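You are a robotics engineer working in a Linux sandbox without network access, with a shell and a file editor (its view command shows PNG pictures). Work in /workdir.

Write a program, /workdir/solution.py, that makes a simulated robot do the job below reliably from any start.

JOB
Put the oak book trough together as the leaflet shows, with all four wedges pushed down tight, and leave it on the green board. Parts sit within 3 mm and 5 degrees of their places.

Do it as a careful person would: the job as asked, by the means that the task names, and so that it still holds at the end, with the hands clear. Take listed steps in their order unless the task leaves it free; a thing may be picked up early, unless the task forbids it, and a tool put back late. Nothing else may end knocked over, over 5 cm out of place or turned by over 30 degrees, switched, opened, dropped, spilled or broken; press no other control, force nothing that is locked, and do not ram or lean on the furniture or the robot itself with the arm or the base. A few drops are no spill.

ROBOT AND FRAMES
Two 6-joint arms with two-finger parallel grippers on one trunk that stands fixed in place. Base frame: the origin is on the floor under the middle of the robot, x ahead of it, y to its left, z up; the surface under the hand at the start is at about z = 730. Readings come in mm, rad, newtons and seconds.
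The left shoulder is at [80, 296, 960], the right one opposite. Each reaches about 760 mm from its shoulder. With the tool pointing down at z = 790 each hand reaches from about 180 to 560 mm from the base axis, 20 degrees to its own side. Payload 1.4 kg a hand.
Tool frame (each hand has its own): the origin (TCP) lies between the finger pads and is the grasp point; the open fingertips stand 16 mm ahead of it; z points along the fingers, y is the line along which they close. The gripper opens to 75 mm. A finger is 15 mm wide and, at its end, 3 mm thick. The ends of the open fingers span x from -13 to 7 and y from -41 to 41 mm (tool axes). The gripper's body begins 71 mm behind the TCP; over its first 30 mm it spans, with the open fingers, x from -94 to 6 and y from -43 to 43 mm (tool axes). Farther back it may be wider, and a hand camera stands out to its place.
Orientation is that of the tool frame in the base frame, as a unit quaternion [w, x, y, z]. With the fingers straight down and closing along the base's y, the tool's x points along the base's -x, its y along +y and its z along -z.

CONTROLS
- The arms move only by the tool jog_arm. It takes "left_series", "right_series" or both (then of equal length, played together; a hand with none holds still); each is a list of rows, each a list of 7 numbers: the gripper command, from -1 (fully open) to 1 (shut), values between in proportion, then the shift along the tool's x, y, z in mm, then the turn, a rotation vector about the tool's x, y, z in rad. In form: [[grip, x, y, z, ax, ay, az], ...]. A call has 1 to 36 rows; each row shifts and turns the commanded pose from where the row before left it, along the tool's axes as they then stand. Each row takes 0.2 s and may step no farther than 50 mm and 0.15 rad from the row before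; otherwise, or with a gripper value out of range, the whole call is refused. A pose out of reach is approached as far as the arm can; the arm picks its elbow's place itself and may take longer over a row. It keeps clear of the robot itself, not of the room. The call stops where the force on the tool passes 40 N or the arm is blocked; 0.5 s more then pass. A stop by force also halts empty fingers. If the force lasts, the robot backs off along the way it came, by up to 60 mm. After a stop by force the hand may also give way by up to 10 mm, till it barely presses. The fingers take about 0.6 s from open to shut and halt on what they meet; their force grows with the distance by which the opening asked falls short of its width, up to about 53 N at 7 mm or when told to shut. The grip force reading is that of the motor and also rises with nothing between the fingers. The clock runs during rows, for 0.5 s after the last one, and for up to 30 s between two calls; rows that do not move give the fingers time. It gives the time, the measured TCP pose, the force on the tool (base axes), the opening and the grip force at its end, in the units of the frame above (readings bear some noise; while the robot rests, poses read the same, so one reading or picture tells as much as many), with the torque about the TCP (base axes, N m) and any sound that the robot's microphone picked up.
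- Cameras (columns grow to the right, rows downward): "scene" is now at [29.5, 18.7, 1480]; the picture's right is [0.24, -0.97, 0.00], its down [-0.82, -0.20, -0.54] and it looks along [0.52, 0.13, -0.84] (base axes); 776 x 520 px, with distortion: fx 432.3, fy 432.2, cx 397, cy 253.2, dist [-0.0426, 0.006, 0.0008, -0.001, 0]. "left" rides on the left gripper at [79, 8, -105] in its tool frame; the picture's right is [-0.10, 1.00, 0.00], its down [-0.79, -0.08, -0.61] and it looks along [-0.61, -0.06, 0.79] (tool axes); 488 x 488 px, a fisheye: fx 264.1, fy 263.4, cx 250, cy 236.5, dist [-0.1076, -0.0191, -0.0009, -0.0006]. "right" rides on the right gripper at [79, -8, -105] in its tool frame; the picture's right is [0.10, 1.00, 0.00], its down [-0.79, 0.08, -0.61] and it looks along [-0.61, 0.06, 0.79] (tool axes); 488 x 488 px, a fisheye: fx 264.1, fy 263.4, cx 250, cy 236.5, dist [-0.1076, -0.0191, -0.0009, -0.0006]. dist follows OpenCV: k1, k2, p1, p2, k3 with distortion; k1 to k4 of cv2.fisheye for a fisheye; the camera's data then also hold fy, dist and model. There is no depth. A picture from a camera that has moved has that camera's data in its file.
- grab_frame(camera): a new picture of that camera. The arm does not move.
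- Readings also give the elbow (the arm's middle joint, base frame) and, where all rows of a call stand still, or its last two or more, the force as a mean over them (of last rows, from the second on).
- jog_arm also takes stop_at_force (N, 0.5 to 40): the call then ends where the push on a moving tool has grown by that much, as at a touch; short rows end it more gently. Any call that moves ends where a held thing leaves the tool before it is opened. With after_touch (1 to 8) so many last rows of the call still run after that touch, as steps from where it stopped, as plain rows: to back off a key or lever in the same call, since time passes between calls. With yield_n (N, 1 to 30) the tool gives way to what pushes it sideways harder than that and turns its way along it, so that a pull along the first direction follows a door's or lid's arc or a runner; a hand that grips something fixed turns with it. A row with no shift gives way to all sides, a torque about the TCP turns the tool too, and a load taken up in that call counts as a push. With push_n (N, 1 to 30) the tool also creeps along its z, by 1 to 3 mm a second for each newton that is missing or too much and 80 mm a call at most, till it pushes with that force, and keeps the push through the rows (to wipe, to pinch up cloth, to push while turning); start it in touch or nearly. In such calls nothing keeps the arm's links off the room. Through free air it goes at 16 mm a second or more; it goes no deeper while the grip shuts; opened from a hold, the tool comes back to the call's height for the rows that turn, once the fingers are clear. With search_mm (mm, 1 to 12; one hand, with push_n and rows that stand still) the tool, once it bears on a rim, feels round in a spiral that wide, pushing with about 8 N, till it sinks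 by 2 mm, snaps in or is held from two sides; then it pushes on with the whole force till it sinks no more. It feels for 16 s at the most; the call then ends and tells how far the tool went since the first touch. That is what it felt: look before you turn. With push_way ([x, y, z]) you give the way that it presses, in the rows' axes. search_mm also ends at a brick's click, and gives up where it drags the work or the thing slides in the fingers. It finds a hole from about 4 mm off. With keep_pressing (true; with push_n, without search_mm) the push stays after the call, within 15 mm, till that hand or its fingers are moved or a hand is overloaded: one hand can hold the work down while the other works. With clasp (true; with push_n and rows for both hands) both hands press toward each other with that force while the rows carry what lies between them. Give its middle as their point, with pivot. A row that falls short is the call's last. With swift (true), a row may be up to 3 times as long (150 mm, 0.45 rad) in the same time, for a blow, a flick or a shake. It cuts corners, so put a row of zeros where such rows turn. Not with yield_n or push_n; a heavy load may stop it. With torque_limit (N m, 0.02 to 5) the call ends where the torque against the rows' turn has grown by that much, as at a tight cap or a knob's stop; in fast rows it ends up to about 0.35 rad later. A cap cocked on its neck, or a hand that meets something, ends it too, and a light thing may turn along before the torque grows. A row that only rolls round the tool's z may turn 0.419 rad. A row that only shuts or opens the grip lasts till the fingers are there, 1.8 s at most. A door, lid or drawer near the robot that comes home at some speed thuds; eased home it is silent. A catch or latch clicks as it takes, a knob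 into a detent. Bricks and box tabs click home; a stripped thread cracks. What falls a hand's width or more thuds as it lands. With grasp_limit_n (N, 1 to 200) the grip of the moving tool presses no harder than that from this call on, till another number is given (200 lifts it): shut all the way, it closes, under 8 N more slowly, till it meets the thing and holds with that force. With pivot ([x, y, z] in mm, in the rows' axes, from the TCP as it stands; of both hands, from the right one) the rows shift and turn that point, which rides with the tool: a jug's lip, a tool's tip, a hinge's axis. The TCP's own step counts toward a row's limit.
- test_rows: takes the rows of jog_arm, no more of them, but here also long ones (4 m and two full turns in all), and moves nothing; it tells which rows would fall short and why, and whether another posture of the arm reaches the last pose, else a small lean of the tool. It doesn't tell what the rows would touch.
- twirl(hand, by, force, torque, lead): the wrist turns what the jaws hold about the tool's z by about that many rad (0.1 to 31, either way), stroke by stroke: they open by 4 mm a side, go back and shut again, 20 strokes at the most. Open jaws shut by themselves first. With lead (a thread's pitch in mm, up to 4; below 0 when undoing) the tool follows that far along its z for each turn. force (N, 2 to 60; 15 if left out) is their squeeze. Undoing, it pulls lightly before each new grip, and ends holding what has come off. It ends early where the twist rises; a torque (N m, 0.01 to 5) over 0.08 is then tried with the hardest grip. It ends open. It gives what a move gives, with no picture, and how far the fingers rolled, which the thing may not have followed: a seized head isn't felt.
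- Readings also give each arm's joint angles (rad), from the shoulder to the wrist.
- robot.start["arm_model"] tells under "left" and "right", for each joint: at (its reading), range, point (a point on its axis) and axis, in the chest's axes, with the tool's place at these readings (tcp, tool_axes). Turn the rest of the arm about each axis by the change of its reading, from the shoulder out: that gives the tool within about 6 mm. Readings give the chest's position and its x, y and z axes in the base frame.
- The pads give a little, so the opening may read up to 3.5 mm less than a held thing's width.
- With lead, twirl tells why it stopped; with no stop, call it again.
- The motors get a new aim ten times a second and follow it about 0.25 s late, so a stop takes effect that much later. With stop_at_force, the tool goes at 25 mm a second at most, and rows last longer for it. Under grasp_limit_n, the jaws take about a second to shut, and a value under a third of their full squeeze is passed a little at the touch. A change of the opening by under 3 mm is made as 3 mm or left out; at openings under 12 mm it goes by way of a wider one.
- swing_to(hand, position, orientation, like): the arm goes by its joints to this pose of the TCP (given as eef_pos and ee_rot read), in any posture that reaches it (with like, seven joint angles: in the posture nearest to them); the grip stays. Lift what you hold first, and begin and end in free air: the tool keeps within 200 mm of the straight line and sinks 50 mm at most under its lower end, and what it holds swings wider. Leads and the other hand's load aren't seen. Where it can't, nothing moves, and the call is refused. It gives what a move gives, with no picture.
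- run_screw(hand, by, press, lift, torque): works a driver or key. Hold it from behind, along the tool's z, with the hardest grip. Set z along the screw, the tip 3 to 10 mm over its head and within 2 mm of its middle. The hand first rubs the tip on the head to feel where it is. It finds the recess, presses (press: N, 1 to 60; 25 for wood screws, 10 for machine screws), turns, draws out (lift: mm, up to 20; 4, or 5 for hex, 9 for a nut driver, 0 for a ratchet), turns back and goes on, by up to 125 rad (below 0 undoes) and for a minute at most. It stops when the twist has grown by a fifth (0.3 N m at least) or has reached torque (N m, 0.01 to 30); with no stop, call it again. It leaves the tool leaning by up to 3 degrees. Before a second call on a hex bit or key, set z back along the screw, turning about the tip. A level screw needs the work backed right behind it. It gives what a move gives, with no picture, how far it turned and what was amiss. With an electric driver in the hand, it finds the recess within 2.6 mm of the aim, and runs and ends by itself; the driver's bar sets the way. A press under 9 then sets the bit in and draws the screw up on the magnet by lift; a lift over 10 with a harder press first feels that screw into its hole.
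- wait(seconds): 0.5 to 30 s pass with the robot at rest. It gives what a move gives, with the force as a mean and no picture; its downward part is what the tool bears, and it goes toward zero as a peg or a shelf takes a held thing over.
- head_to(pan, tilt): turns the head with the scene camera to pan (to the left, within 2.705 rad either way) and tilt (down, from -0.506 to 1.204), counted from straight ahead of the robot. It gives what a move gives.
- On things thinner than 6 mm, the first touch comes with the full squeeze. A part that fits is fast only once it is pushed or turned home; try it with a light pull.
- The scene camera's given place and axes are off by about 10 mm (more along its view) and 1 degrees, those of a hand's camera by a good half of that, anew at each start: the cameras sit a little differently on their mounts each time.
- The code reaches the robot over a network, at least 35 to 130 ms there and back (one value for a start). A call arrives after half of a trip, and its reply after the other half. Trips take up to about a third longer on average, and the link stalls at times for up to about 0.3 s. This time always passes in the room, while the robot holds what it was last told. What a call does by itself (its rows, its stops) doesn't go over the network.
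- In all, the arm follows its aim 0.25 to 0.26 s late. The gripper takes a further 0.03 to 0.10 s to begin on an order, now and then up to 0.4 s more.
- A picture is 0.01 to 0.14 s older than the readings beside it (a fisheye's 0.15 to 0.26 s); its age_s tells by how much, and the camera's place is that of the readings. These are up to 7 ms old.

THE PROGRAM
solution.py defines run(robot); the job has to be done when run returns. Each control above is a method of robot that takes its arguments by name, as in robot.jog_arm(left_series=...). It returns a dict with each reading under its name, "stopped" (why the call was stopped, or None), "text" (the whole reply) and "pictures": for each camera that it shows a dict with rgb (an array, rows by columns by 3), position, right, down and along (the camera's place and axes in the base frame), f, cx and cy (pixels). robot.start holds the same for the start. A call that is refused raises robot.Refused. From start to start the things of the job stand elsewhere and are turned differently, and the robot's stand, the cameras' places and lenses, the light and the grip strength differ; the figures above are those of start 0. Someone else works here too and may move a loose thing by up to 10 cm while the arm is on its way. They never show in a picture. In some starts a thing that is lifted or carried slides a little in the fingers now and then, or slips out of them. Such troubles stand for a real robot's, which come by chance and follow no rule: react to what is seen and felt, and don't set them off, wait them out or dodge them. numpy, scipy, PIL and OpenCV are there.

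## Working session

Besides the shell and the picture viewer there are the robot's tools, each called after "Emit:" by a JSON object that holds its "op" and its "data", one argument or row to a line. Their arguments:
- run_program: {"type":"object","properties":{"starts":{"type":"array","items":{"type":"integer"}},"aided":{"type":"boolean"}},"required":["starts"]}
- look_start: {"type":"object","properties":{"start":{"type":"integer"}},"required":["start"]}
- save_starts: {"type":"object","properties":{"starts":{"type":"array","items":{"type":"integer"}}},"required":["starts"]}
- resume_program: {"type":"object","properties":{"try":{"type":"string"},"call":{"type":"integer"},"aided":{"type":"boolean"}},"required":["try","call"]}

Start 0 reads:
time_s: 0.0
left_eef_pos: [360.1, 232.7, 949.7]
left_ee_rot: [0.0, 0.004, 1.0, 0.004]
left_ft_force: [-0.2, 0.2, 0.6]
left_torque: [0.0, -0.01, 0.03]
left_opening: 75.0
left_finger_force: 0.0
left_joint angles: [0.197, 0.307, 0.0, 1.59, 1.246, 1.578, 0.19]
left_elbow: [157.8, 279.9, 1212.0]
right_eef_pos: [361.2, -469.2, 950.6]
right_ee_rot: [0.004, 0.006, 1.0, -0.007]
right_ft_force: [-0.6, -0.2, 0.2]
right_torque: [-0.04, 0.0, 0.01]
right_opening: 75.0
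right_finger_force: 0.1
right_joint angles: [-0.454, 0.428, 0.0, 1.419, 1.283, 1.58, -0.442]
right_elbow: [176.0, -357.1, 1200.0]
chest position: [-0.1, -0.2, 959.9]
chest axes: [[1.0, 0.0, 0.0], [0.0, 1.0, 0.0], [0.0, 0.0, 1.0]]
head pan, tilt: [0.243, 1.0]
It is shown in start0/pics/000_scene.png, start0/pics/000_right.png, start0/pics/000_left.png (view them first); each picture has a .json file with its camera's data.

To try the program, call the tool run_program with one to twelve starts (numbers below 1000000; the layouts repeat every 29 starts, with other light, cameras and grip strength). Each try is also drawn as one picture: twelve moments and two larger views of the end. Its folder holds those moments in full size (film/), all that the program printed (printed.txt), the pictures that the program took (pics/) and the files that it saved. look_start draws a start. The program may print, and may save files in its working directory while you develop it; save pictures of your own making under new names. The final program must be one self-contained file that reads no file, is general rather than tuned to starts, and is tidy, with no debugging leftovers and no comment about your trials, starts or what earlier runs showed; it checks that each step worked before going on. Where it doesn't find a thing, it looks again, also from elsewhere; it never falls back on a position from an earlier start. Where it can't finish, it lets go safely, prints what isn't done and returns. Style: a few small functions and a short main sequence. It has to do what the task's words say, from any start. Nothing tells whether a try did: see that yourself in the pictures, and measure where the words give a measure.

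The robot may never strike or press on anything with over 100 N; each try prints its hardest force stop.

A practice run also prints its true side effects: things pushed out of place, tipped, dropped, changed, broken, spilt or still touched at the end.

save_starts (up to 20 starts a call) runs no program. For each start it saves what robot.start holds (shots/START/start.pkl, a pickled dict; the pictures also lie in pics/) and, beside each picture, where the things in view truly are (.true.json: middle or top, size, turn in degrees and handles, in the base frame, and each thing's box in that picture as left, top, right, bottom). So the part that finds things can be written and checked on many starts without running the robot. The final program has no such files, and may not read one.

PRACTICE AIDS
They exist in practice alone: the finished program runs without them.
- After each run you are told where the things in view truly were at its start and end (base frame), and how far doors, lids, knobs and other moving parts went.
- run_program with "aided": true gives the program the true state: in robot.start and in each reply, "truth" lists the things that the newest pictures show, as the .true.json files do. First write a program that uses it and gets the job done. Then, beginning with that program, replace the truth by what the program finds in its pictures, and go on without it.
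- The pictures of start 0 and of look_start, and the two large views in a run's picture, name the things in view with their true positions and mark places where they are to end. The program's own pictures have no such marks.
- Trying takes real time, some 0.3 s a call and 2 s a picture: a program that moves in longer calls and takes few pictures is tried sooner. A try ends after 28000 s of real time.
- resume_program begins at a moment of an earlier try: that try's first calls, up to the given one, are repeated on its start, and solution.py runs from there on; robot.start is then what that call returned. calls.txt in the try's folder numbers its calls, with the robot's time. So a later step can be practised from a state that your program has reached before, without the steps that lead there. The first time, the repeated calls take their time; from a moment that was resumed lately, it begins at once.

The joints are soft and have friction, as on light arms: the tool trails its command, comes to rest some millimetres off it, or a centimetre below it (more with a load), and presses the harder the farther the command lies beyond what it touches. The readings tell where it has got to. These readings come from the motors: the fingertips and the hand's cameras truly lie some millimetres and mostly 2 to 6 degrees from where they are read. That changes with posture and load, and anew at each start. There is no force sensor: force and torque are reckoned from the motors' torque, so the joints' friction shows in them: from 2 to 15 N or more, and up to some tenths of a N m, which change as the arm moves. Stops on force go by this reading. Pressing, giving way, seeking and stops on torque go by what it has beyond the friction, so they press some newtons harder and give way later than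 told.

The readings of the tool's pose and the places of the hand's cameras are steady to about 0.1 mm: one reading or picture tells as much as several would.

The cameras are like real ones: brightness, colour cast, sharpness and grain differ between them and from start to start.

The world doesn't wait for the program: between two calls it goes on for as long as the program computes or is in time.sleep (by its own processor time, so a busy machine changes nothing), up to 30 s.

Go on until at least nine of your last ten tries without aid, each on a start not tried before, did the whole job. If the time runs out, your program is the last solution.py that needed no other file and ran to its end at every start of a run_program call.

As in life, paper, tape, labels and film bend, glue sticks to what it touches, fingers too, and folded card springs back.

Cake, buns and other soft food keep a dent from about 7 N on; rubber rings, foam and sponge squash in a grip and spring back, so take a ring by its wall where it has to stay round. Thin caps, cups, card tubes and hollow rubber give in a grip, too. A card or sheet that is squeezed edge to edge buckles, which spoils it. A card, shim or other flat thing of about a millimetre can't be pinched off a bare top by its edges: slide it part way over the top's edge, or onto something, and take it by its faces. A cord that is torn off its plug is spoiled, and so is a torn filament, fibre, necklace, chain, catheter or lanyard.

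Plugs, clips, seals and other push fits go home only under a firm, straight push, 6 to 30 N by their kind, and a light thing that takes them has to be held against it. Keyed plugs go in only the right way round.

```bash
cd /workdir; ls -laR . | head -60; cat start0/pics/*.json; nproc; free -g; python3 -V; pip list 2>/dev/null
```

```text
.:
total 16
drwxr-xr-x  4 agent agent 4096 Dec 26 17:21 .
drwxr-xr-x 22 root  root  4096 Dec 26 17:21 ..
drwxr-xr-x  2 agent agent 4096 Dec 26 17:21 pics
drwxr-xr-x  3 agent agent 4096 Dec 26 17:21 start0

./pics:
total 8
drwxr-xr-x 2 agent agent 4096 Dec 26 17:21 .
drwxr-xr-x 4 agent agent 4096 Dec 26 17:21 ..

./start0:
total 12
drwxr-xr-x 3 agent agent 4096 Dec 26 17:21 .
drwxr-xr-x 4 agent agent 4096 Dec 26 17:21 ..
drwxr-xr-x 2 agent agent 4096 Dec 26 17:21 pics

./start0/pics:
total 1280
drwxr-xr-x 2 agent agent   4096 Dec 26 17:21 .
drwxr-xr-x 3 agent agent   4096 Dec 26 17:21 ..
-rw-r--r-- 1 agent agent    275 Jan  1  1970 000_left.json
-rw-r--r-- 1 agent agent 363078 Jan  1  1970 000_left.png
-rw-r--r-- 1 agent agent    277 Jan  1  1970 000_right.json
-rw-r--r-- 1 agent agent 277918 Jan  1  1970 000_right.png
-rw-r--r-- 1 agent agent    271 Jan  1  1970 000_scene.json
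-rw-r--r-- 1 agent agent 643848 Jan  1  1970 000_scene.png
{"position": [280.9, 240.5, 1054.2], "right": [0.1056, 0.9944, 0.0053], "down": [0.7873, -0.0868, 0.6104], "along": [0.6075, -0.0603, -0.792], "f": 264.1, "cx": 250.0, "cy": 236.5, "fy": 263.4, "dist": [-0.1076, -0.0191, -0.0009, -0.0006], "model": "fisheye", "age_s": 0.242}{"position": [281.0, -474.1, 1055.4], "right": [-0.0838, 0.9964, -0.0155], "down": [0.7836, 0.0755, 0.6167], "along": [0.6156, 0.0395, -0.7871], "f": 264.1, "cx": 250.0, "cy": 236.5, "fy": 263.4, "dist": [-0.1076, -0.0191, -0.0009, -0.0006], "model": "fisheye", "age_s": 0.222}{"position": [29.5, 18.7, 1480.0], "right": [0.2408, -0.9706, 0.0], "down": [-0.8172, -0.2027, -0.5396], "along": [0.5237, 0.1299, -0.8419], "f": 432.3, "cx": 397.0, "cy": 253.2, "fy": 432.2, "dist": [-0.0426, 0.006, 0.0008, -0.001, 0], "model": "radial", "age_s": 0.017}2
               total        used        free      shared  buff/cache   available
Mem:               3           0           3           0           0           3
Swap:              0           0           0
Python 3.13.15
```

View /workdir/start0/pics/000_scene.png

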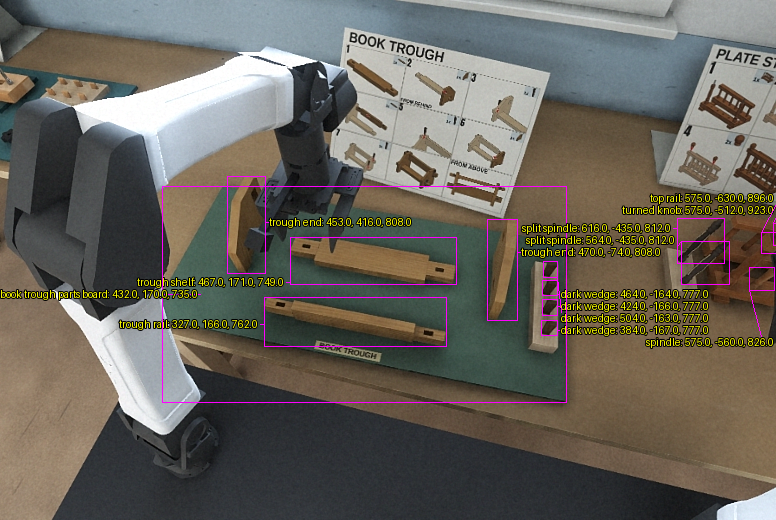

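View /workdir/start0/pics/000_right.png

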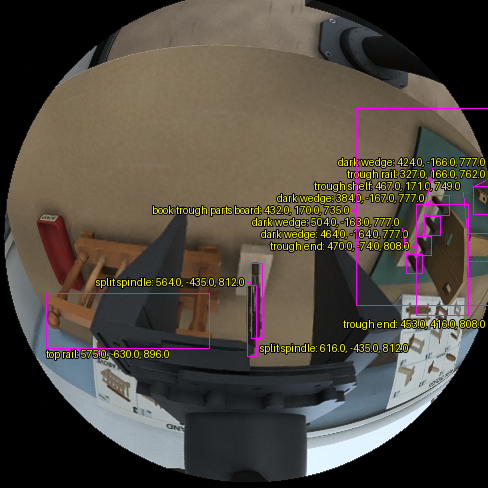

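View /workdir/start0/pics/000_left.png

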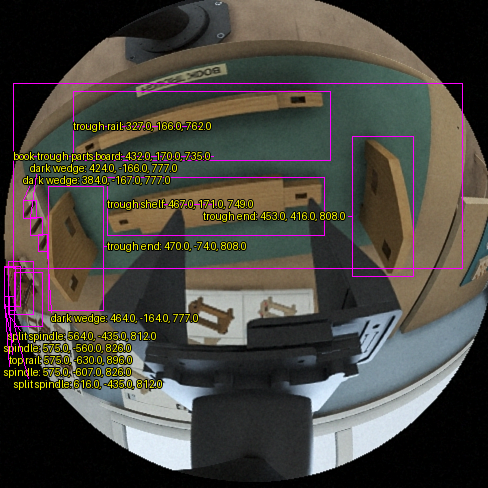

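Emit:
{"op": "save_starts", "data": {
  "starts": [0,1,2,3,4,5,6,7,8,9,10,11,12,13,14,15,16,17,18,19]
}}

```text
shots/0: start.pkl, pics/000_scene.true.json, pics/000_right.true.json, pics/000_left.true.json
shots/1: start.pkl, pics/000_scene.true.json, pics/000_right.true.json, pics/000_left.true.json
shots/2: start.pkl, pics/000_scene.true.json, pics/000_right.true.json, pics/000_left.true.json
shots/3: start.pkl, pics/000_scene.true.json, pics/000_right.true.json, pics/000_left.true.json
shots/4: start.pkl, pics/000_scene.true.json, pics/000_right.true.json, pics/000_left.true.json
shots/5: start.pkl, pics/000_scene.true.json, pics/000_right.true.json, pics/000_left.true.json
shots/6: start.pkl, pics/000_scene.true.json, pics/000_right.true.json, pics/000_left.true.json
shots/7: start.pkl, pics/000_scene.true.json, pics/000_right.true.json, pics/000_left.true.json
shots/8: start.pkl, pics/000_scene.true.json, pics/000_right.true.json, pics/000_left.true.json
shots/9: start.pkl, pics/000_scene.true.json, pics/000_right.true.json, pics/000_left.true.json
shots/10: start.pkl, pics/000_scene.true.json, pics/000_right.true.json, pics/000_left.true.json
shots/11: start.pkl, pics/000_scene.true.json, pics/000_right.true.json, pics/000_left.true.json
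shots/12: start.pkl, pics/000_scene.true.json, pics/000_right.true.json, pics/000_left.true.json
shots/13: start.pkl, pics/000_scene.true.json, pics/000_right.true.json, pics/000_left.true.json
shots/14: start.pkl, pics/000_scene.true.json, pics/000_right.true.json, pics/000_left.true.json
shots/15: start.pkl, pics/000_scene.true.json, pics/000_right.true.json, pics/000_left.true.json
shots/16: start.pkl, pics/000_scene.true.json, pics/000_right.true.json, pics/000_left.true.json
shots/17: start.pkl, pics/000_scene.true.json, pics/000_right.true.json, pics/000_left.true.json
shots/18: start.pkl, pics/000_scene.true.json, pics/000_right.true.json, pics/000_left.true.json
shots/19: start.pkl, pics/000_scene.true.json, pics/000_right.true.json, pics/000_left.true.json
```

```bash
cd /workdir; python3 -c "
import numpy, scipy, cv2, PIL
print(numpy.__version__, scipy.__version__, cv2.__version__, PIL.__version__)
try:
    import matplotlib; print('mpl')
except Exception as e: print(e)
"; ls -R shots | head -30; cat shots/0/pics/*scene*.true.json
```

```text
2.3.5 1.16.1 4.12.0 12.3.0
No module named 'matplotlib'
shots:
0
1
10
11
12
13
14
15
16
17
18
19
2
3
4
5
6
7
8
9

shots/0:
pics
start.pkl

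shots/0/pics:
000_left.json
000_left.png
000_left.true.json
{"time_s": 0.0, "things": [{"name": "green board", "top": [432.0, 170.0, 740.0], "size": [760.0, 330.0], "yaw": -88.0}, {"name": "trough shelf", "centre": [467.0, 171.0, 749.0], "size": [328.0, 58.0, 18.0], "yaw": -88.0, "tilt": 0, "foot_top_z": [740.0, 758.0], "box": [290, 237, 456, 284]}, {"name": "trough rail", "centre": [327.0, 166.0, 762.0], "size": [328.0, 18.0, 44.0], "yaw": -88.0, "tilt": 0, "foot_top_z": [740.0, 784.0], "box": [264, 297, 446, 346]}, {"name": "trough end", "centre": [453.0, 416.0, 808.0], "size": [18.0, 140.0, 135.0], "yaw": -88.0, "tilt": 0, "foot_top_z": [740.0, 875.0], "box": [227, 176, 265, 273]}, {"name": "dark wedge", "centre": [384.0, -167.0, 777.0], "size": [17.0, 8.0, 64.0], "yaw": -88.0, "tilt": 0, "foot_top_z": [745.0, 809.0], "box": [541, 320, 557, 335]}, {"name": "dark wedge", "centre": [424.0, -166.0, 777.0], "size": [17.0, 8.0, 64.0], "yaw": -88.0, "tilt": 0, "foot_top_z": [745.0, 809.0], "box": [542, 299, 557, 315]}, {"name": "trough end", "centre": [470.0, -74.0, 808.0], "size": [18.0, 140.0, 135.0], "yaw": -88.0, "tilt": 0, "foot_top_z": [740.0, 875.0], "box": [487, 219, 517, 320]}, {"name": "dark wedge", "centre": [464.0, -164.0, 777.0], "size": [17.0, 8.0, 64.0], "yaw": -88.0, "tilt": 0, "foot_top_z": [745.0, 809.0], "box": [542, 280, 557, 295]}, {"name": "dark wedge", "centre": [504.0, -163.0, 777.0], "size": [17.0, 8.0, 64.0], "yaw": -88.0, "tilt": 0, "foot_top_z": [745.0, 809.0], "box": [543, 261, 557, 277]}, {"name": "turned knob", "centre": [575.0, -512.0, 923.0], "size": [29.0, 29.0, 34.0], "yaw": -90.0, "tilt": 0, "foot_top_z": [906.0, 940.0], "box": [773, 223, 802, 245]}, {"name": "book trough parts board", "centre": [432.0, 170.0, 735.0], "size": [760.0, 330.0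, 10.0], "yaw": -88.0, "tilt": 0, "foot_top_z": [730.0, 740.0], "box": [162, 186, 566, 402]}, {"name": "split spindle", "centre": [564.0, -435.0, 812.0], "size": [13.0, 13.0, 148.0], "yaw": -90.0, "tilt": 0, "foot_top_z": [738.0, 886.0], "box": [681, 241, 729, 284]}, {"name": "spindle", "centre": [575.0, -560.0, 826.0], "size": [13.0, 13.0, 148.0], "yaw": -90.0, "tilt": 0, "foot_top_z": [752.0, 900.0], "box": [749, 267, 774, 290]}, {"name": "top rail", "centre": [575.0, -630.0, 896.0], "size": [270.0, 26.0, 20.0], "yaw": -90.0, "tilt": 0, "foot_top_z": [886.0, 906.0], "box": [761, 232, 802, 253]}, {"name": "spindle", "centre": [575.0, -607.0, 826.0], "size": [13.0, 13.0, 148.0], "yaw": -90.0, "tilt": 0, "foot_top_z": [752.0, 900.0]}, {"name": "split spindle", "centre": [616.0, -435.0, 812.0], "size": [13.0, 13.0, 148.0], "yaw": 10.0, "tilt": 0, "foot_top_z": [738.0, 886.0], "box": [677, 218, 724, 263]}]}
```

Emit:
{"op": "save_starts", "data": {
  "starts": [20,21,22,23,24,25,26,27,28,29,30,31,32,33,34,35,36,37,38,39]
}}

```text
shots/20: start.pkl, pics/000_scene.true.json, pics/000_right.true.json, pics/000_left.true.json
shots/21: start.pkl, pics/000_scene.true.json, pics/000_right.true.json, pics/000_left.true.json
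shots/22: start.pkl, pics/000_scene.true.json, pics/000_right.true.json, pics/000_left.true.json
shots/23: start.pkl, pics/000_scene.true.json, pics/000_right.true.json, pics/000_left.true.json
shots/24: start.pkl, pics/000_scene.true.json, pics/000_right.true.json, pics/000_left.true.json
shots/25: start.pkl, pics/000_scene.true.json, pics/000_right.true.json, pics/000_left.true.json
shots/26: start.pkl, pics/000_scene.true.json, pics/000_right.true.json, pics/000_left.true.json
shots/27: start.pkl, pics/000_scene.true.json, pics/000_right.true.json, pics/000_left.true.json
shots/28: start.pkl, pics/000_scene.true.json, pics/000_right.true.json, pics/000_left.true.json
shots/29: start.pkl, pics/000_scene.true.json, pics/000_right.true.json, pics/000_left.true.json
shots/30: start.pkl, pics/000_scene.true.json, pics/000_right.true.json, pics/000_left.true.json
shots/31: start.pkl, pics/000_scene.true.json, pics/000_right.true.json, pics/000_left.true.json
shots/32: start.pkl, pics/000_scene.true.json, pics/000_right.true.json, pics/000_left.true.json
shots/33: start.pkl, pics/000_scene.true.json, pics/000_right.true.json, pics/000_left.true.json
shots/34: start.pkl, pics/000_scene.true.json, pics/000_right.true.json, pics/000_left.true.json
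shots/35: start.pkl, pics/000_scene.true.json, pics/000_right.true.json, pics/000_left.true.json
shots/36: start.pkl, pics/000_scene.true.json, pics/000_right.true.json, pics/000_left.true.json
shots/37: start.pkl, pics/000_scene.true.json, pics/000_right.true.json, pics/000_left.true.json
shots/38: start.pkl, pics/000_scene.true.json, pics/000_right.true.json, pics/000_left.true.json
shots/39: start.pkl, pics/000_scene.true.json, pics/000_right.true.json, pics/000_left.true.json
```

```bash
cd /workdir; python3 -c "
import pickle, json, numpy as np
s=pickle.load(open('shots/0/start.pkl','rb'))
for k,v in s.items():
    if k=='pictures':
        for c,p in v.items(): print(c,{a:(b.shape if hasattr(b,'shape') and b.ndim>1 else b) for a,b in p.items()})
    else: print(k,':',v)
from PIL import Image
im=Image.fromarray(s['pictures']['scene']['rgb'])
im.crop((320,15,560,225)).resize((1200,1050),Image.LANCZOS).save('/tmp/leaf.png')
im.crop((150,150,590,410)).resize((1320,780),Image.LANCZOS).save('/tmp/board.png')
"
```

```text
stopped : None
text : time_s: 0.0
left_eef_pos: [360.1, 232.7, 949.7]
left_ee_rot: [0.0, 0.004, 1.0, 0.004]
left_ft_force: [-0.2, 0.2, 0.6]
left_torque: [0.0, -0.01, 0.03]
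left_opening: 75.0
left_finger_force: 0.0
left_joint angles: [0.197, 0.307, 0.0, 1.59, 1.246, 1.578, 0.19]
left_elbow: [157.8, 279.9, 1212.0]
right_eef_pos: [361.2, -469.2, 950.6]
right_ee_rot: [0.004, 0.006, 1.0, -0.007]
right_ft_force: [-0.6, -0.2, 0.2]
right_torque: [-0.04, 0.0, 0.01]
right_opening: 75.0
right_finger_force: 0.1
right_joint angles: [-0.454, 0.428, 0.0, 1.419, 1.283, 1.58, -0.442]
right_elbow: [176.0, -357.1, 1200.0]
chest position: [-0.1, -0.2, 959.9]
chest axes: [[1.0, 0.0, 0.0], [0.0, 1.0, 0.0], [0.0, 0.0, 1.0]]
head pan, tilt: [0.243, 1.0]
time_s : 0.0
left_eef_pos : [360.1, 232.7, 949.7]
left_ee_rot : [0.0, 0.004, 1.0, 0.004]
left_ft_force : [-0.2, 0.2, 0.6]
left_torque : [0.0, -0.01, 0.03]
left_opening : 75.0
left_finger_force : 0.0
left_joint angles : [0.197, 0.307, 0.0, 1.59, 1.246, 1.578, 0.19]
left_elbow : [157.8, 279.9, 1212.0]
right_eef_pos : [361.2, -469.2, 950.6]
right_ee_rot : [0.004, 0.006, 1.0, -0.007]
right_ft_force : [-0.6, -0.2, 0.2]
right_torque : [-0.04, 0.0, 0.01]
right_opening : 75.0
right_finger_force : 0.1
right_joint angles : [-0.454, 0.428, 0.0, 1.419, 1.283, 1.58, -0.442]
right_elbow : [176.0, -357.1, 1200.0]
chest position : [-0.1, -0.2, 959.9]
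chest axes : [[1.0, 0.0, 0.0], [0.0, 1.0, 0.0], [0.0, 0.0, 1.0]]
head pan, tilt : [0.243, 1.0]
scene {'position': array([  29.5,   18.7, 1480. ]), 'right': array([ 0.2408, -0.9706,  0.    ]), 'down': array([-0.8172, -0.2027, -0.5396]), 'along': array([ 0.5237,  0.1299, -0.8419]), 'f': 432.3, 'cx': 397.0, 'cy': 253.2, 'fy': 432.2, 'dist': array([-0.0426,  0.006 ,  0.0008, -0.001 ,  0.    ]), 'model': 'radial', 'age_s': 0.017, 'rgb': (520, 776, 3)}
right {'position': array([ 281. , -474.1, 1055.4]), 'right': array([-0.0838,  0.9964, -0.0155]), 'down': array([0.7836, 0.0755, 0.6167]), 'along': array([ 0.6156,  0.0395, -0.7871]), 'f': 264.1, 'cx': 250.0, 'cy': 236.5, 'fy': 263.4, 'dist': array([-0.1076, -0.0191, -0.0009, -0.0006]), 'model': 'fisheye', 'age_s': 0.222, 'rgb': (488, 488, 3)}
left {'position': array([ 280.9,  240.5, 1054.2]), 'right': array([0.1056, 0.9944, 0.0053]), 'down': array([ 0.7873, -0.0868,  0.6104]), 'along': array([ 0.6075, -0.0603, -0.792 ]), 'f': 264.1, 'cx': 250.0, 'cy': 236.5, 'fy': 263.4, 'dist': array([-0.1076, -0.0191, -0.0009, -0.0006]), 'model': 'fisheye', 'age_s': 0.242, 'rgb': (488, 488, 3)}
arm_model : {'left': {'at': [0.19705, 0.30665, 0.0, 1.59069, 1.24582, 1.5776, 0.19042], 'range': [[-2.58309, 3.01942], [-1.53589, 2.05949], [0.0, 0.0], [0.03491, 3.05433], [-1.53589, 1.53589], [0.03491, 3.10669], [-2.05949, 2.05949]], 'point': [[60.0, 300.0, -40.9], [79.6, 296.1, 0.0], [79.6, 296.1, 0.0], [157.8, 280.5, 251.7], [404.2, 231.3, 229.9], [442.8, 223.6, 155.8], [404.1, 231.5, 120.6]], 'axis': [[0.0, 0.0, -1.0], [0.1958, 0.9806, 0.0], [0.0, 0.0, 0.0], [0.1958, 0.9806, 0.0], [0.1958, 0.9806, 0.0], [0.9806, -0.1958, -0.0017], [0.0004, -0.0069, 1.0]], 'slides': [False, False, False, False, False, False, False], 'tcp': [360.0, 232.7, -10.4], 'tool_axes':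 [[-1.0, 0.0067, 0.0004], [0.0067, 1.0, 0.0069], [-0.0004, 0.0069, -1.0]]}, 'right': {'at': [-0.45379, 0.42795, 0.0, 1.41825, 1.28212, 1.57917, -0.44104], 'range': [[-2.58309, 3.01942], [-1.53589, 2.05949], [0.0, 0.0], [0.03491, 3.05433], [-1.53589, 1.53589], [0.03491, 3.10669], [-2.05949, 2.05949]], 'point': [[60.0, -300.0, -40.9], [78.0, -308.7, 0.0], [78.0, -308.7, 0.0], [176.5, -356.8, 240.2], [403.0, -467.3, 231.3], [439.4, -485.0, 157.8], [404.2, -468.2, 122.0]], 'axis': [[0.0, 0.0, 1.0], [0.4383, 0.8988, 0.0], [0.0, 0.0, 0.0], [0.4383, 0.8988, 0.0], [0.4383, 0.8988, 0.0], [-0.8987, 0.4383, -0.0132], [0.0082, -0.0134, -0.9999]], 'slides': [False, False, False, False, False, False, False], 'tcp': [361.3, -469.4, -9.3], 'tool_axes': [[-0.9999, 0.0127, -0.0084], [0.0128, 0.9998, -0.0133], [0.0082, -0.0134, -0.9999]]}}
```

View /tmp/leaf.png

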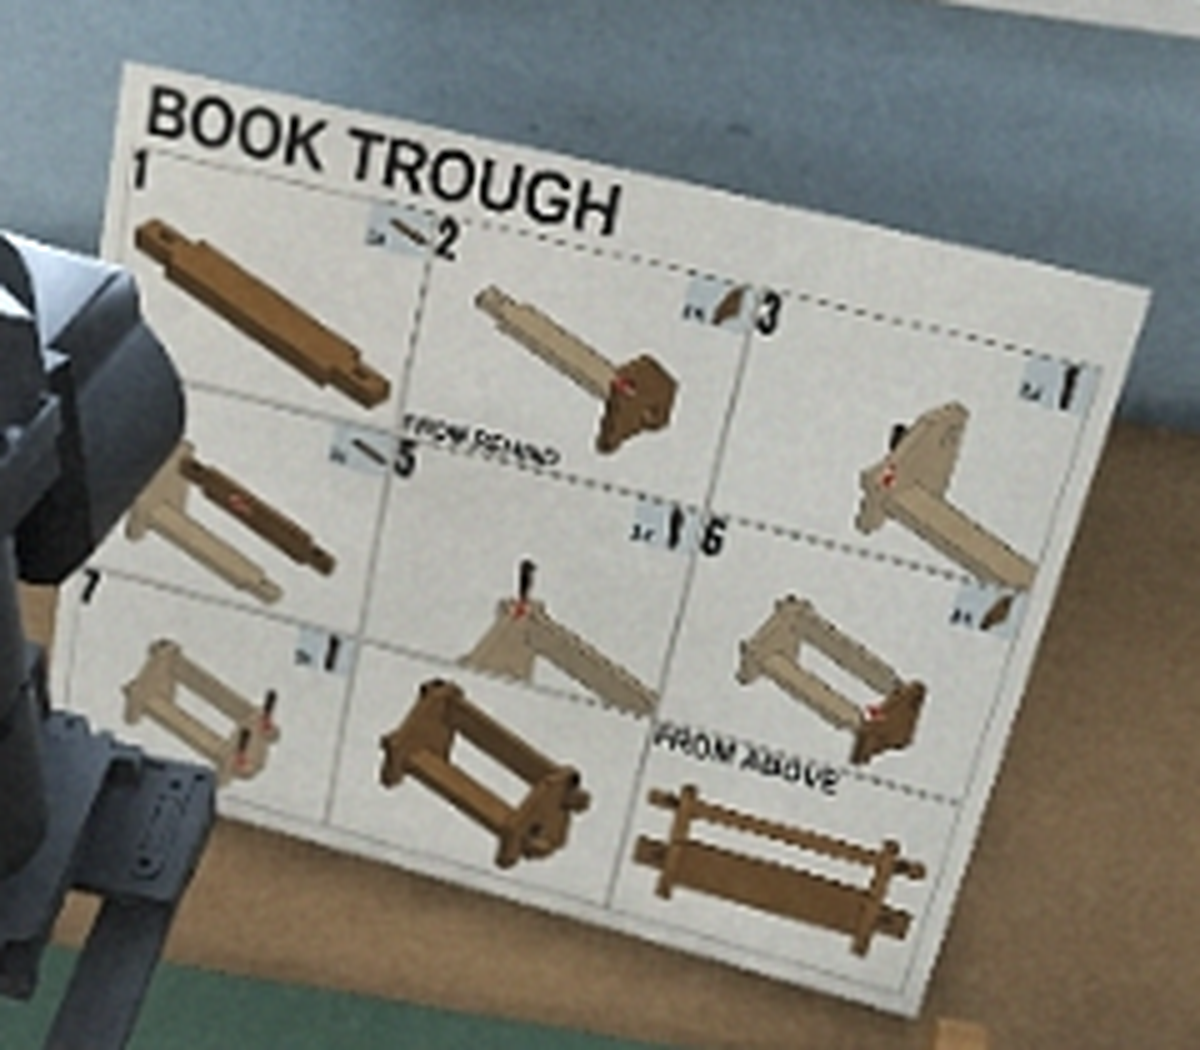

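View /tmp/board.png

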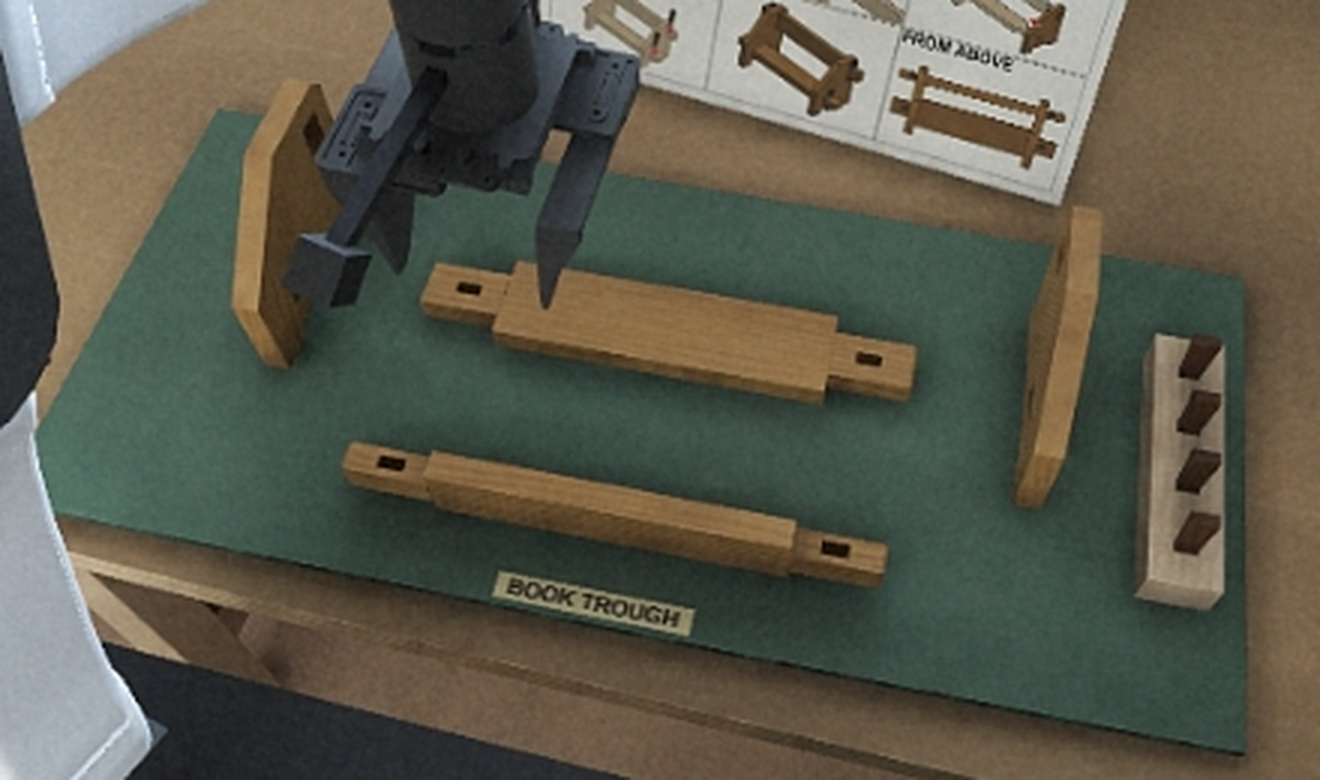

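```bash
cd /workdir; python3 -c "
import pickle, json, numpy as np
from PIL import Image
for s in range(40):
    st=pickle.load(open(f'shots/{s}/start.pkl','rb'))
    T={}
    things=[]
    for c in ['scene','left','right']:
        for t in json.load(open(f'shots/{s}/pics/000_{c}.true.json'))['things']:
            key=(t['name'],tuple(t.get('centre',t.get('top'))))
            if key not in T: T[key]=t
    print('---',s,st['left_eef_pos'],st['right_eef_pos'],st['head pan, tilt'],st['chest position'])
    out=[]
    for k,t in sorted(T.items()):
        if any(w in k[0] for w in ['trough ','wedge','green']) and 'parts' not in k[0]:
            out.append(f\"{k[0].split()[-1]}{[int(x) for x in k[1]]}y{int(t['yaw'])}\")
    print('   ',' '.join(out))
ims=[Image.fromarray(pickle.load(open(f'shots/{s}/start.pkl','rb'))['pictures']['scene']['rgb']).resize((517,347)) for s in range(30)]
for k in range(2):
    W=Image.new('RGB',(517*3,347*5))
    for i,im in enumerate(ims[k*15:k*15+15]): W.paste(im,((i%3)*517,(i//3)*347))
    W.save(f'/tmp/all{k}.png')
"
```

```text
--- 0 [360.1, 232.7, 949.7] [361.2, -469.2, 950.6] [0.243, 1.0] [-0.1, -0.2, 959.9]
    wedge[384, -167, 777]y-88 wedge[424, -166, 777]y-88 wedge[464, -164, 777]y-88 wedge[504, -163, 777]y-88 board[432, 170, 740]y-88 end[453, 416, 808]y-88 end[470, -74, 808]y-88 rail[327, 166, 762]y-88 shelf[467, 171, 749]y-88
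--- 1 [271.7, 16.8, 952.3] [203.0, -512.7, 985.7] [-0.134, 1.028] [0.2, -0.1, 960.1]
    wedge[388, -392, 777]y-90 wedge[428, -391, 777]y-90 wedge[468, -391, 777]y-90 wedge[508, -391, 777]y-90 board[445, -56, 740]y-90 end[473, 189, 808]y-90 end[477, -301, 808]y-90 rail[340, -57, 762]y-90 shelf[480, -56, 749]y-90 block[448, -391, 755]y-90
--- 2 [308.0, 121.8, 950.6] [299.9, -552.9, 952.5] [0.234, 1.037] [0.1, -0.0, 960.0]
    wedge[387, -303, 777]y-89 wedge[427, -302, 777]y-89 wedge[467, -301, 777]y-89 wedge[507, -300, 777]y-89 board[438, 33, 740]y-89 end[462, 279, 808]y-89 end[474, -211, 808]y-89 rail[333, 31, 762]y-89 shelf[473, 34, 749]y-89
--- 3 [307.7, 126.9, 950.3] [256.7, -86.0, 990.5] [0.267, 1.084] [-0.0, 0.1, 959.9]
    leaflet[723, 120, 863]y-89 wedge[373, -254, 777]y-90 wedge[413, -254, 777]y-90 wedge[453, -254, 777]y-90 wedge[493, -254, 777]y-90 board[432, 81, 740]y-90 end[462, -164, 808]y-90 end[462, 326, 808]y-90 rail[327, 81, 762]y-90 shelf[467, 81, 749]y-90 block[433, -254, 755]y-90
--- 4 [292.9, 410.6, 980.1] [266.4, -582.3, 953.1] [0.03, 0.873] [0.2, -0.0, 960.0]
    wedge[384, -359, 777]y-90 wedge[424, -359, 777]y-90 wedge[464, -359, 777]y-90 wedge[504, -359, 777]y-90 board[444, -24, 740]y-90 end[474, -269, 808]y-90 end[475, 221, 808]y-90 rail[339, -24, 762]y-90 shelf[479, -24, 749]y-90 block[444, -359, 755]y-90
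--- 5 [270.5, 32.3, 951.8] [257.1, -587.5, 952.3] [-0.115, 0.913] [-0.0, 0.2, 960.0]
    wedge[383, -376, 777]y-89 wedge[423, -375, 777]y-89 wedge[463, -374, 777]y-89 wedge[503, -374, 777]y-89 board[437, -40, 740]y-89 end[463, 206, 808]y-89 end[471, -284, 808]y-89 rail[332, -41, 762]y-89 shelf[472, -39, 749]y-89 block[443, -375, 755]y-89
--- 6 [306.8, 131.5, 971.1] [267.1, -71.0, 995.4] [0.288, 1.11] [0.1, 0.0, 960.0]
    leaflet[713, 113, 863]y-95 wedge[338, -213, 777]y-90 wedge[378, -213, 777]y-90 wedge[418, -213, 777]y-90 wedge[458, -213, 777]y-90 board[397, 122, 740]y-90 end[427, 367, 808]y-90 end[428, -123, 808]y-90 rail[292, 122, 762]y-90 shelf[432, 122, 749]y-90 block[398, -213, 755]y-90
--- 7 [318.9, 104.0, 950.4] [282.8, -566.8, 952.1] [0.197, 1.068] [-0.1, 0.1, 960.0]
    wedge[381, -332, 777]y-89 wedge[421, -331, 777]y-89 wedge[461, -330, 777]y-89 wedge[501, -330, 777]y-89 board[435, 4, 740]y-89 end[460, 250, 808]y-89 end[469, -240, 808]y-89 rail[330, 2, 762]y-89 shelf[470, 5, 749]y-89 block[441, -331, 755]y-89
--- 8 [301.6, 146.9, 986.7] [322.7, -525.7, 951.7] [-0.002, 0.997] [0.1, -0.2, 960.1]
    wedge[470, -257, 777]y-90 wedge[510, -257, 777]y-90 wedge[550, -257, 777]y-90 wedge[590, -257, 777]y-90 board[532, 78, 740]y-90 end[561, -167, 808]y-90 end[563, 323, 808]y-90 rail[427, 79, 762]y-90 shelf[567, 78, 749]y-90 block[530, -257, 755]y-90
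--- 9 [351.3, 177.0, 950.1] [348.5, -493.6, 951.9] [0.232, 1.166] [0.0, 0.0, 959.9]
    wedge[371, -202, 777]y-89 wedge[411, -201, 777]y-89 wedge[451, -200, 777]y-89 wedge[491, -199, 777]y-89 board[424, 134, 740]y-89 end[449, 380, 808]y-89 end[459, -110, 808]y-89 rail[319, 132, 762]y-89 shelf[459, 135, 749]y-89
--- 10 [315.8, 113.1, 976.1] [302.5, -550.2, 951.3] [0.009, 1.056] [0.0, -0.0, 959.9]
    wedge[381, -297, 777]y-89 wedge[421, -296, 777]y-89 wedge[461, -296, 777]y-89 wedge[501, -295, 777]y-89 board[437, 39, 740]y-89 end[464, 284, 808]y-89 end[470, -206, 808]y-89 rail[332, 38, 762]y-89 shelf[472, 39, 749]y-89 block[441, -296, 755]y-89
--- 11 [356.7, 170.9, 950.9] [331.2, -516.5, 951.2] [0.133, 0.81] [-0.2, -0.1, 960.0]
    wedge[470, -235, 777]y-90 wedge[510, -235, 777]y-90 wedge[550, -235, 777]y-90 wedge[590, -235, 777]y-90 board[530, 100, 740]y-90 end[560, -145, 808]y-90 end[560, 345, 808]y-90 rail[425, 100, 762]y-90 shelf[565, 100, 749]y-90 block[530, -235, 755]y-90
--- 12 [272.1, 20.9, 984.6] [212.6, -510.6, 1018.7] [-0.215, 1.018] [0.2, -0.1, 960.0]
    wedge[377, -372, 777]y-91 wedge[417, -373, 777]y-91 wedge[457, -373, 777]y-91 wedge[497, -374, 777]y-91 board[442, -38, 740]y-91 end[468, -283, 808]y-91 end[476, 207, 808]y-91 rail[337, -36, 762]y-91 shelf[477, -38, 749]y-91 block[437, -373, 755]y-91
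--- 13 [260.5, 75.3, 1013.7] [365.8, -234.0, 949.6] [0.031, 1.045] [0.1, -0.2, 960.0]
    wedge[376, -290, 777]y-90 wedge[416, -290, 777]y-90 wedge[456, -289, 777]y-90 wedge[496, -289, 777]y-90 board[433, 46, 740]y-90 end[462, 291, 808]y-90 end[465, -199, 808]y-90 rail[328, 45, 762]y-90 shelf[468, 46, 749]y-90 block[436, -289, 755]y-90
--- 14 [345.5, 191.0, 970.9] [336.1, -510.9, 951.6] [0.141, 1.021] [0.0, 0.1, 959.9]
    wedge[385, -230, 777]y-89 wedge[424, -229, 777]y-89 wedge[464, -228, 777]y-89 wedge[504, -227, 777]y-89 board[436, 107, 740]y-89 end[460, 352, 808]y-89 end[472, -138, 808]y-89 rail[331, 104, 762]y-89 shelf[471, 107, 749]y-89
--- 15 [350.9, 178.6, 950.3] [315.2, -97.2, 950.4] [0.244, 1.112] [0.0, 0.0, 960.1]
    leaflet[696, 169, 863]y-95 wedge[329, -244, 777]y-89 wedge[369, -243, 777]y-89 wedge[409, -242, 777]y-89 wedge[449, -241, 777]y-89 board[382, 92, 740]y-89 end[406, 338, 808]y-89 end[417, -152, 808]y-89 rail[277, 90, 762]y-89 shelf[417, 93, 749]y-89 block[389, -243, 755]y-89
--- 16 [322.0, 93.9, 950.3] [235.8, -495.3, 984.2] [-0.017, 0.951] [-0.0, -0.1, 960.2]
    wedge[431, -331, 777]y-89 wedge[471, -331, 777]y-89 wedge[511, -330, 777]y-89 wedge[551, -329, 777]y-89 board[483, 5, 740]y-89 end[508, 250, 808]y-89 end[519, -240, 808]y-89 rail[378, 2, 762]y-89 shelf[518, 6, 749]y-89 block[491, -330, 755]y-89
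--- 17 [353.2, 175.3, 950.0] [266.2, -454.7, 1007.1] [0.049, 0.997] [-0.0, -0.1, 960.0]
    wedge[472, -234, 777]y-89 wedge[512, -234, 777]y-89 wedge[552, -233, 777]y-89 wedge[592, -233, 777]y-89 board[527, 102, 740]y-89 end[554, 347, 808]y-89 end[560, -143, 808]y-89 rail[422, 100, 762]y-89 shelf[562, 102, 749]y-89 block[532, -233, 755]y-89
--- 18 [310.4, 115.0, 950.7] [262.6, -462.2, 993.0] [-0.019, 0.979] [0.1, -0.0, 959.9]
    wedge[421, -252, 777]y-89 wedge[461, -251, 777]y-89 wedge[501, -250, 777]y-89 wedge[541, -249, 777]y-89 board[475, 84, 740]y-89 end[500, 330, 808]y-89 end[509, -160, 808]y-89 rail[370, 82, 762]y-89 shelf[510, 85, 749]y-89 block[481, -251, 755]y-89
--- 19 [371.0, 210.2, 949.9] [345.6, -498.9, 952.5] [0.295, 1.023] [0.0, 0.1, 960.0]
    wedge[383, -209, 777]y-89 wedge[423, -209, 777]y-89 wedge[463, -208, 777]y-89 wedge[503, -208, 777]y-89 board[440, 127, 740]y-89 end[467, 372, 808]y-89 end[472, -118, 808]y-89 rail[335, 125, 762]y-89 shelf[475, 127, 749]y-89
--- 20 [321.4, 80.0, 951.5] [227.3, -499.5, 1021.2] [0.161, 1.155] [0.1, -0.1, 960.0]
    leaflet[704, 68, 863]y-99 wedge[336, -335, 777]y-90 wedge[376, -334, 777]y-90 wedge[416, -334, 777]y-90 wedge[456, -334, 777]y-90 board[393, 1, 740]y-90 end[421, 246, 808]y-90 end[425, -244, 808]y-90 rail[288, 0, 762]y-90 shelf[428, 1, 749]y-90 block[396, -334, 755]y-90
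--- 21 [280.0, 440.2, 1009.7] [299.2, -553.1, 952.0] [-0.066, 0.998] [-0.1, 0.0, 960.1]
    wedge[418, -305, 777]y-90 wedge[458, -306, 777]y-90 wedge[498, -306, 777]y-90 wedge[538, -306, 777]y-90 board[481, 29, 740]y-90 end[509, -216, 808]y-90 end[512, 274, 808]y-90 rail[376, 30, 762]y-90 shelf[516, 29, 749]y-90 block[478, -306, 755]y-90
--- 22 [269.2, 46.8, 950.3] [360.0, -315.5, 949.6] [-0.154, 1.031] [0.1, 0.0, 959.9]
    wedge[427, -376, 777]y-91 wedge[467, -376, 777]y-91 wedge[507, -377, 777]y-91 wedge[547, -377, 777]y-91 board[492, -42, 740]y-91 end[518, -287, 808]y-91 end[525, 203, 808]y-91 rail[387, -40, 762]y-91 shelf[527, -42, 749]y-91 block[487, -377, 755]y-91
--- 23 [317.0, 236.6, 987.4] [352.1, -481.7, 950.2] [0.307, 1.077] [0.1, -0.1, 960.0]
    wedge[468, -173, 777]y-90 wedge[508, -173, 777]y-90 wedge[548, -173, 777]y-90 wedge[588, -172, 777]y-90 board[526, 162, 740]y-90 end[555, 407, 808]y-90 end[558, -83, 808]y-90 rail[421, 162, 762]y-90 shelf[561, 162, 749]y-90
--- 24 [347.3, 184.8, 950.4] [345.6, -498.4, 952.9] [0.014, 1.147] [-0.2, 0.1, 960.2]
    wedge[383, -211, 777]y-88 wedge[423, -210, 777]y-88 wedge[463, -208, 777]y-88 wedge[503, -207, 777]y-88 board[431, 126, 740]y-88 end[452, 372, 808]y-88 end[470, -118, 808]y-88 rail[326, 122, 762]y-88 shelf[466, 127, 749]y-88
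--- 25 [266.5, 48.6, 953.1] [210.7, -510.4, 1017.4] [0.096, 1.082] [-0.1, 0.2, 960.0]
    wedge[422, -391, 777]y-90 wedge[462, -390, 777]y-90 wedge[502, -390, 777]y-90 wedge[542, -390, 777]y-90 board[481, -55, 740]y-90 end[511, 190, 808]y-90 end[512, -300, 808]y-90 rail[376, -56, 762]y-90 shelf[516, -55, 749]y-90 block[482, -390, 755]y-90
--- 26 [336.9, 205.0, 986.3] [273.0, -451.3, 990.2] [0.089, 0.93] [-0.1, 0.0, 960.0]
    wedge[472, -219, 777]y-89 wedge[512, -218, 777]y-89 wedge[552, -218, 777]y-89 wedge[592, -217, 777]y-89 board[526, 117, 740]y-89 end[552, 363, 808]y-89 end[560, -127, 808]y-89 rail[421, 115, 762]y-89 shelf[561, 118, 749]y-89 block[532, -218, 755]y-89
--- 27 [264.0, 72.9, 990.6] [286.1, -172.3, 1002.2] [0.005, 1.107] [0.0, -0.0, 960.0]
    wedge[333, -271, 777]y-90 wedge[373, -271, 777]y-90 wedge[413, -271, 777]y-90 wedge[453, -271, 777]y-90 board[392, 64, 740]y-90 end[422, -181, 808]y-90 end[422, 309, 808]y-90 rail[287, 64, 762]y-90 shelf[427, 64, 749]y-90 block[393, -271, 755]y-90
--- 28 [262.7, 65.2, 971.9] [380.9, -223.3, 949.7] [0.061, 1.063] [0.1, -0.1, 959.9]
    wedge[379, -332, 777]y-89 wedge[419, -331, 777]y-89 wedge[459, -331, 777]y-89 wedge[499, -331, 777]y-89 board[435, 4, 740]y-89 end[463, 249, 808]y-89 end[468, -241, 808]y-89 rail[330, 3, 762]y-89 shelf[470, 4, 749]y-89 block[439, -331, 755]y-89
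--- 29 [311.4, 245.6, 1016.7] [289.3, -422.3, 1000.1] [0.553, 1.019] [-0.2, -0.0, 960.1]
    wedge[384, -167, 777]y-88 wedge[424, -166, 777]y-88 wedge[464, -164, 777]y-88 wedge[504, -163, 777]y-88 board[432, 170, 740]y-88 end[453, 416, 808]y-88 end[470, -74, 808]y-88 rail[327, 166, 762]y-88 shelf[467, 171, 749]y-88
--- 30 [272.3, 8.8, 952.3] [203.4, -514.6, 970.3] [-0.236, 1.07] [0.1, -0.2, 960.0]
    wedge[388, -392, 777]y-90 wedge[428, -391, 777]y-90 wedge[468, -391, 777]y-90 wedge[508, -391, 777]y-90 board[445, -56, 740]y-90 end[473, 189, 808]y-90 end[477, -301, 808]y-90 rail[340, -57, 762]y-90 shelf[480, -56, 749]y-90 block[448, -391, 755]y-90
--- 31 [323.0, 71.8, 952.6] [300.4, -554.4, 952.9] [0.243, 1.045] [0.1, 0.0, 960.1]
    wedge[387, -303, 777]y-89 wedge[427, -302, 777]y-89 wedge[467, -301, 777]y-89 wedge[507, -300, 777]y-89 board[438, 33, 740]y-89 end[462, 279, 808]y-89 end[474, -211, 808]y-89 rail[333, 31, 762]y-89 shelf[473, 34, 749]y-89
--- 32 [305.4, 130.4, 950.5] [256.8, -85.5, 995.7] [0.206, 1.063] [0.0, 0.1, 960.1]
    leaflet[723, 120, 863]y-89 wedge[373, -254, 777]y-90 wedge[413, -254, 777]y-90 wedge[453, -254, 777]y-90 wedge[493, -254, 777]y-90 board[432, 81, 740]y-90 end[462, -164, 808]y-90 end[462, 326, 808]y-90 rail[327, 81, 762]y-90 shelf[467, 81, 749]y-90 block[433, -254, 755]y-90
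--- 33 [325.1, 80.2, 950.2] [374.1, -319.7, 950.0] [-0.066, 1.045] [0.1, -0.2, 960.0]
    leaflet[749, 7, 863]y-85 wedge[384, -359, 777]y-90 wedge[424, -359, 777]y-90 wedge[464, -359, 777]y-90 wedge[504, -359, 777]y-90 board[444, -24, 740]y-90 end[474, -269, 808]y-90 end[475, 221, 808]y-90 rail[339, -24, 762]y-90 shelf[479, -24, 749]y-90 block[444, -359, 755]y-90
--- 34 [270.4, 33.8, 951.9] [212.2, -509.5, 1000.3] [0.073, 0.972] [-0.1, 0.1, 960.2]
    wedge[383, -376, 777]y-89 wedge[423, -375, 777]y-89 wedge[463, -374, 777]y-89 wedge[503, -374, 777]y-89 board[437, -40, 740]y-89 end[463, 206, 808]y-89 end[471, -284, 808]y-89 rail[332, -41, 762]y-89 shelf[472, -39, 749]y-89 block[443, -375, 755]y-89
--- 35 [301.6, 139.1, 998.6] [344.3, -499.5, 951.6] [0.485, 1.201] [0.2, 0.0, 959.9]
    wedge[338, -213, 777]y-90 wedge[378, -213, 777]y-90 wedge[418, -213, 777]y-90 wedge[458, -213, 777]y-90 board[397, 122, 740]y-90 end[427, 367, 808]y-90 end[428, -123, 808]y-90 rail[292, 122, 762]y-90 shelf[432, 122, 749]y-90
--- 36 [263.3, 70.6, 999.5] [353.8, -273.5, 949.6] [-0.07, 1.056] [0.1, 0.0, 959.9]
    wedge[381, -332, 777]y-89 wedge[421, -331, 777]y-89 wedge[461, -330, 777]y-89 wedge[501, -330, 777]y-89 board[435, 4, 740]y-89 end[460, 250, 808]y-89 end[469, -240, 808]y-89 rail[330, 2, 762]y-89 shelf[470, 5, 749]y-89 block[441, -331, 755]y-89
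--- 37 [296.8, 157.5, 1011.7] [322.5, -525.8, 951.9] [0.414, 0.99] [0.1, -0.0, 959.9]
    wedge[470, -257, 777]y-90 wedge[510, -257, 777]y-90 wedge[550, -257, 777]y-90 wedge[590, -257, 777]y-90 board[532, 78, 740]y-90 end[561, -167, 808]y-90 end[563, 323, 808]y-90 rail[427, 79, 762]y-90 shelf[567, 78, 749]y-90 block[530, -257, 755]y-90
--- 38 [287.4, 170.4, 1008.0] [348.9, -493.6, 951.9] [0.227, 1.054] [-0.2, -0.0, 959.9]
    wedge[372, -202, 777]y-89 wedge[411, -201, 777]y-89 wedge[451, -200, 777]y-89 wedge[491, -199, 777]y-89 board[424, 135, 740]y-89 end[449, 380, 808]y-89 end[459, -110, 808]y-89 rail[319, 132, 762]y-89 shelf[459, 135, 749]y-89
--- 39 [312.1, 109.4, 979.9] [302.1, -548.7, 951.6] [-0.066, 0.946] [0.1, -0.2, 960.0]
    wedge[381, -297, 777]y-89 wedge[421, -296, 777]y-89 wedge[461, -296, 777]y-89 wedge[501, -295, 777]y-89 board[437, 39, 740]y-89 end[464, 284, 808]y-89 end[470, -206, 808]y-89 rail[332, 38, 762]y-89 shelf[472, 39, 749]y-89 block[441, -296, 755]y-89
```

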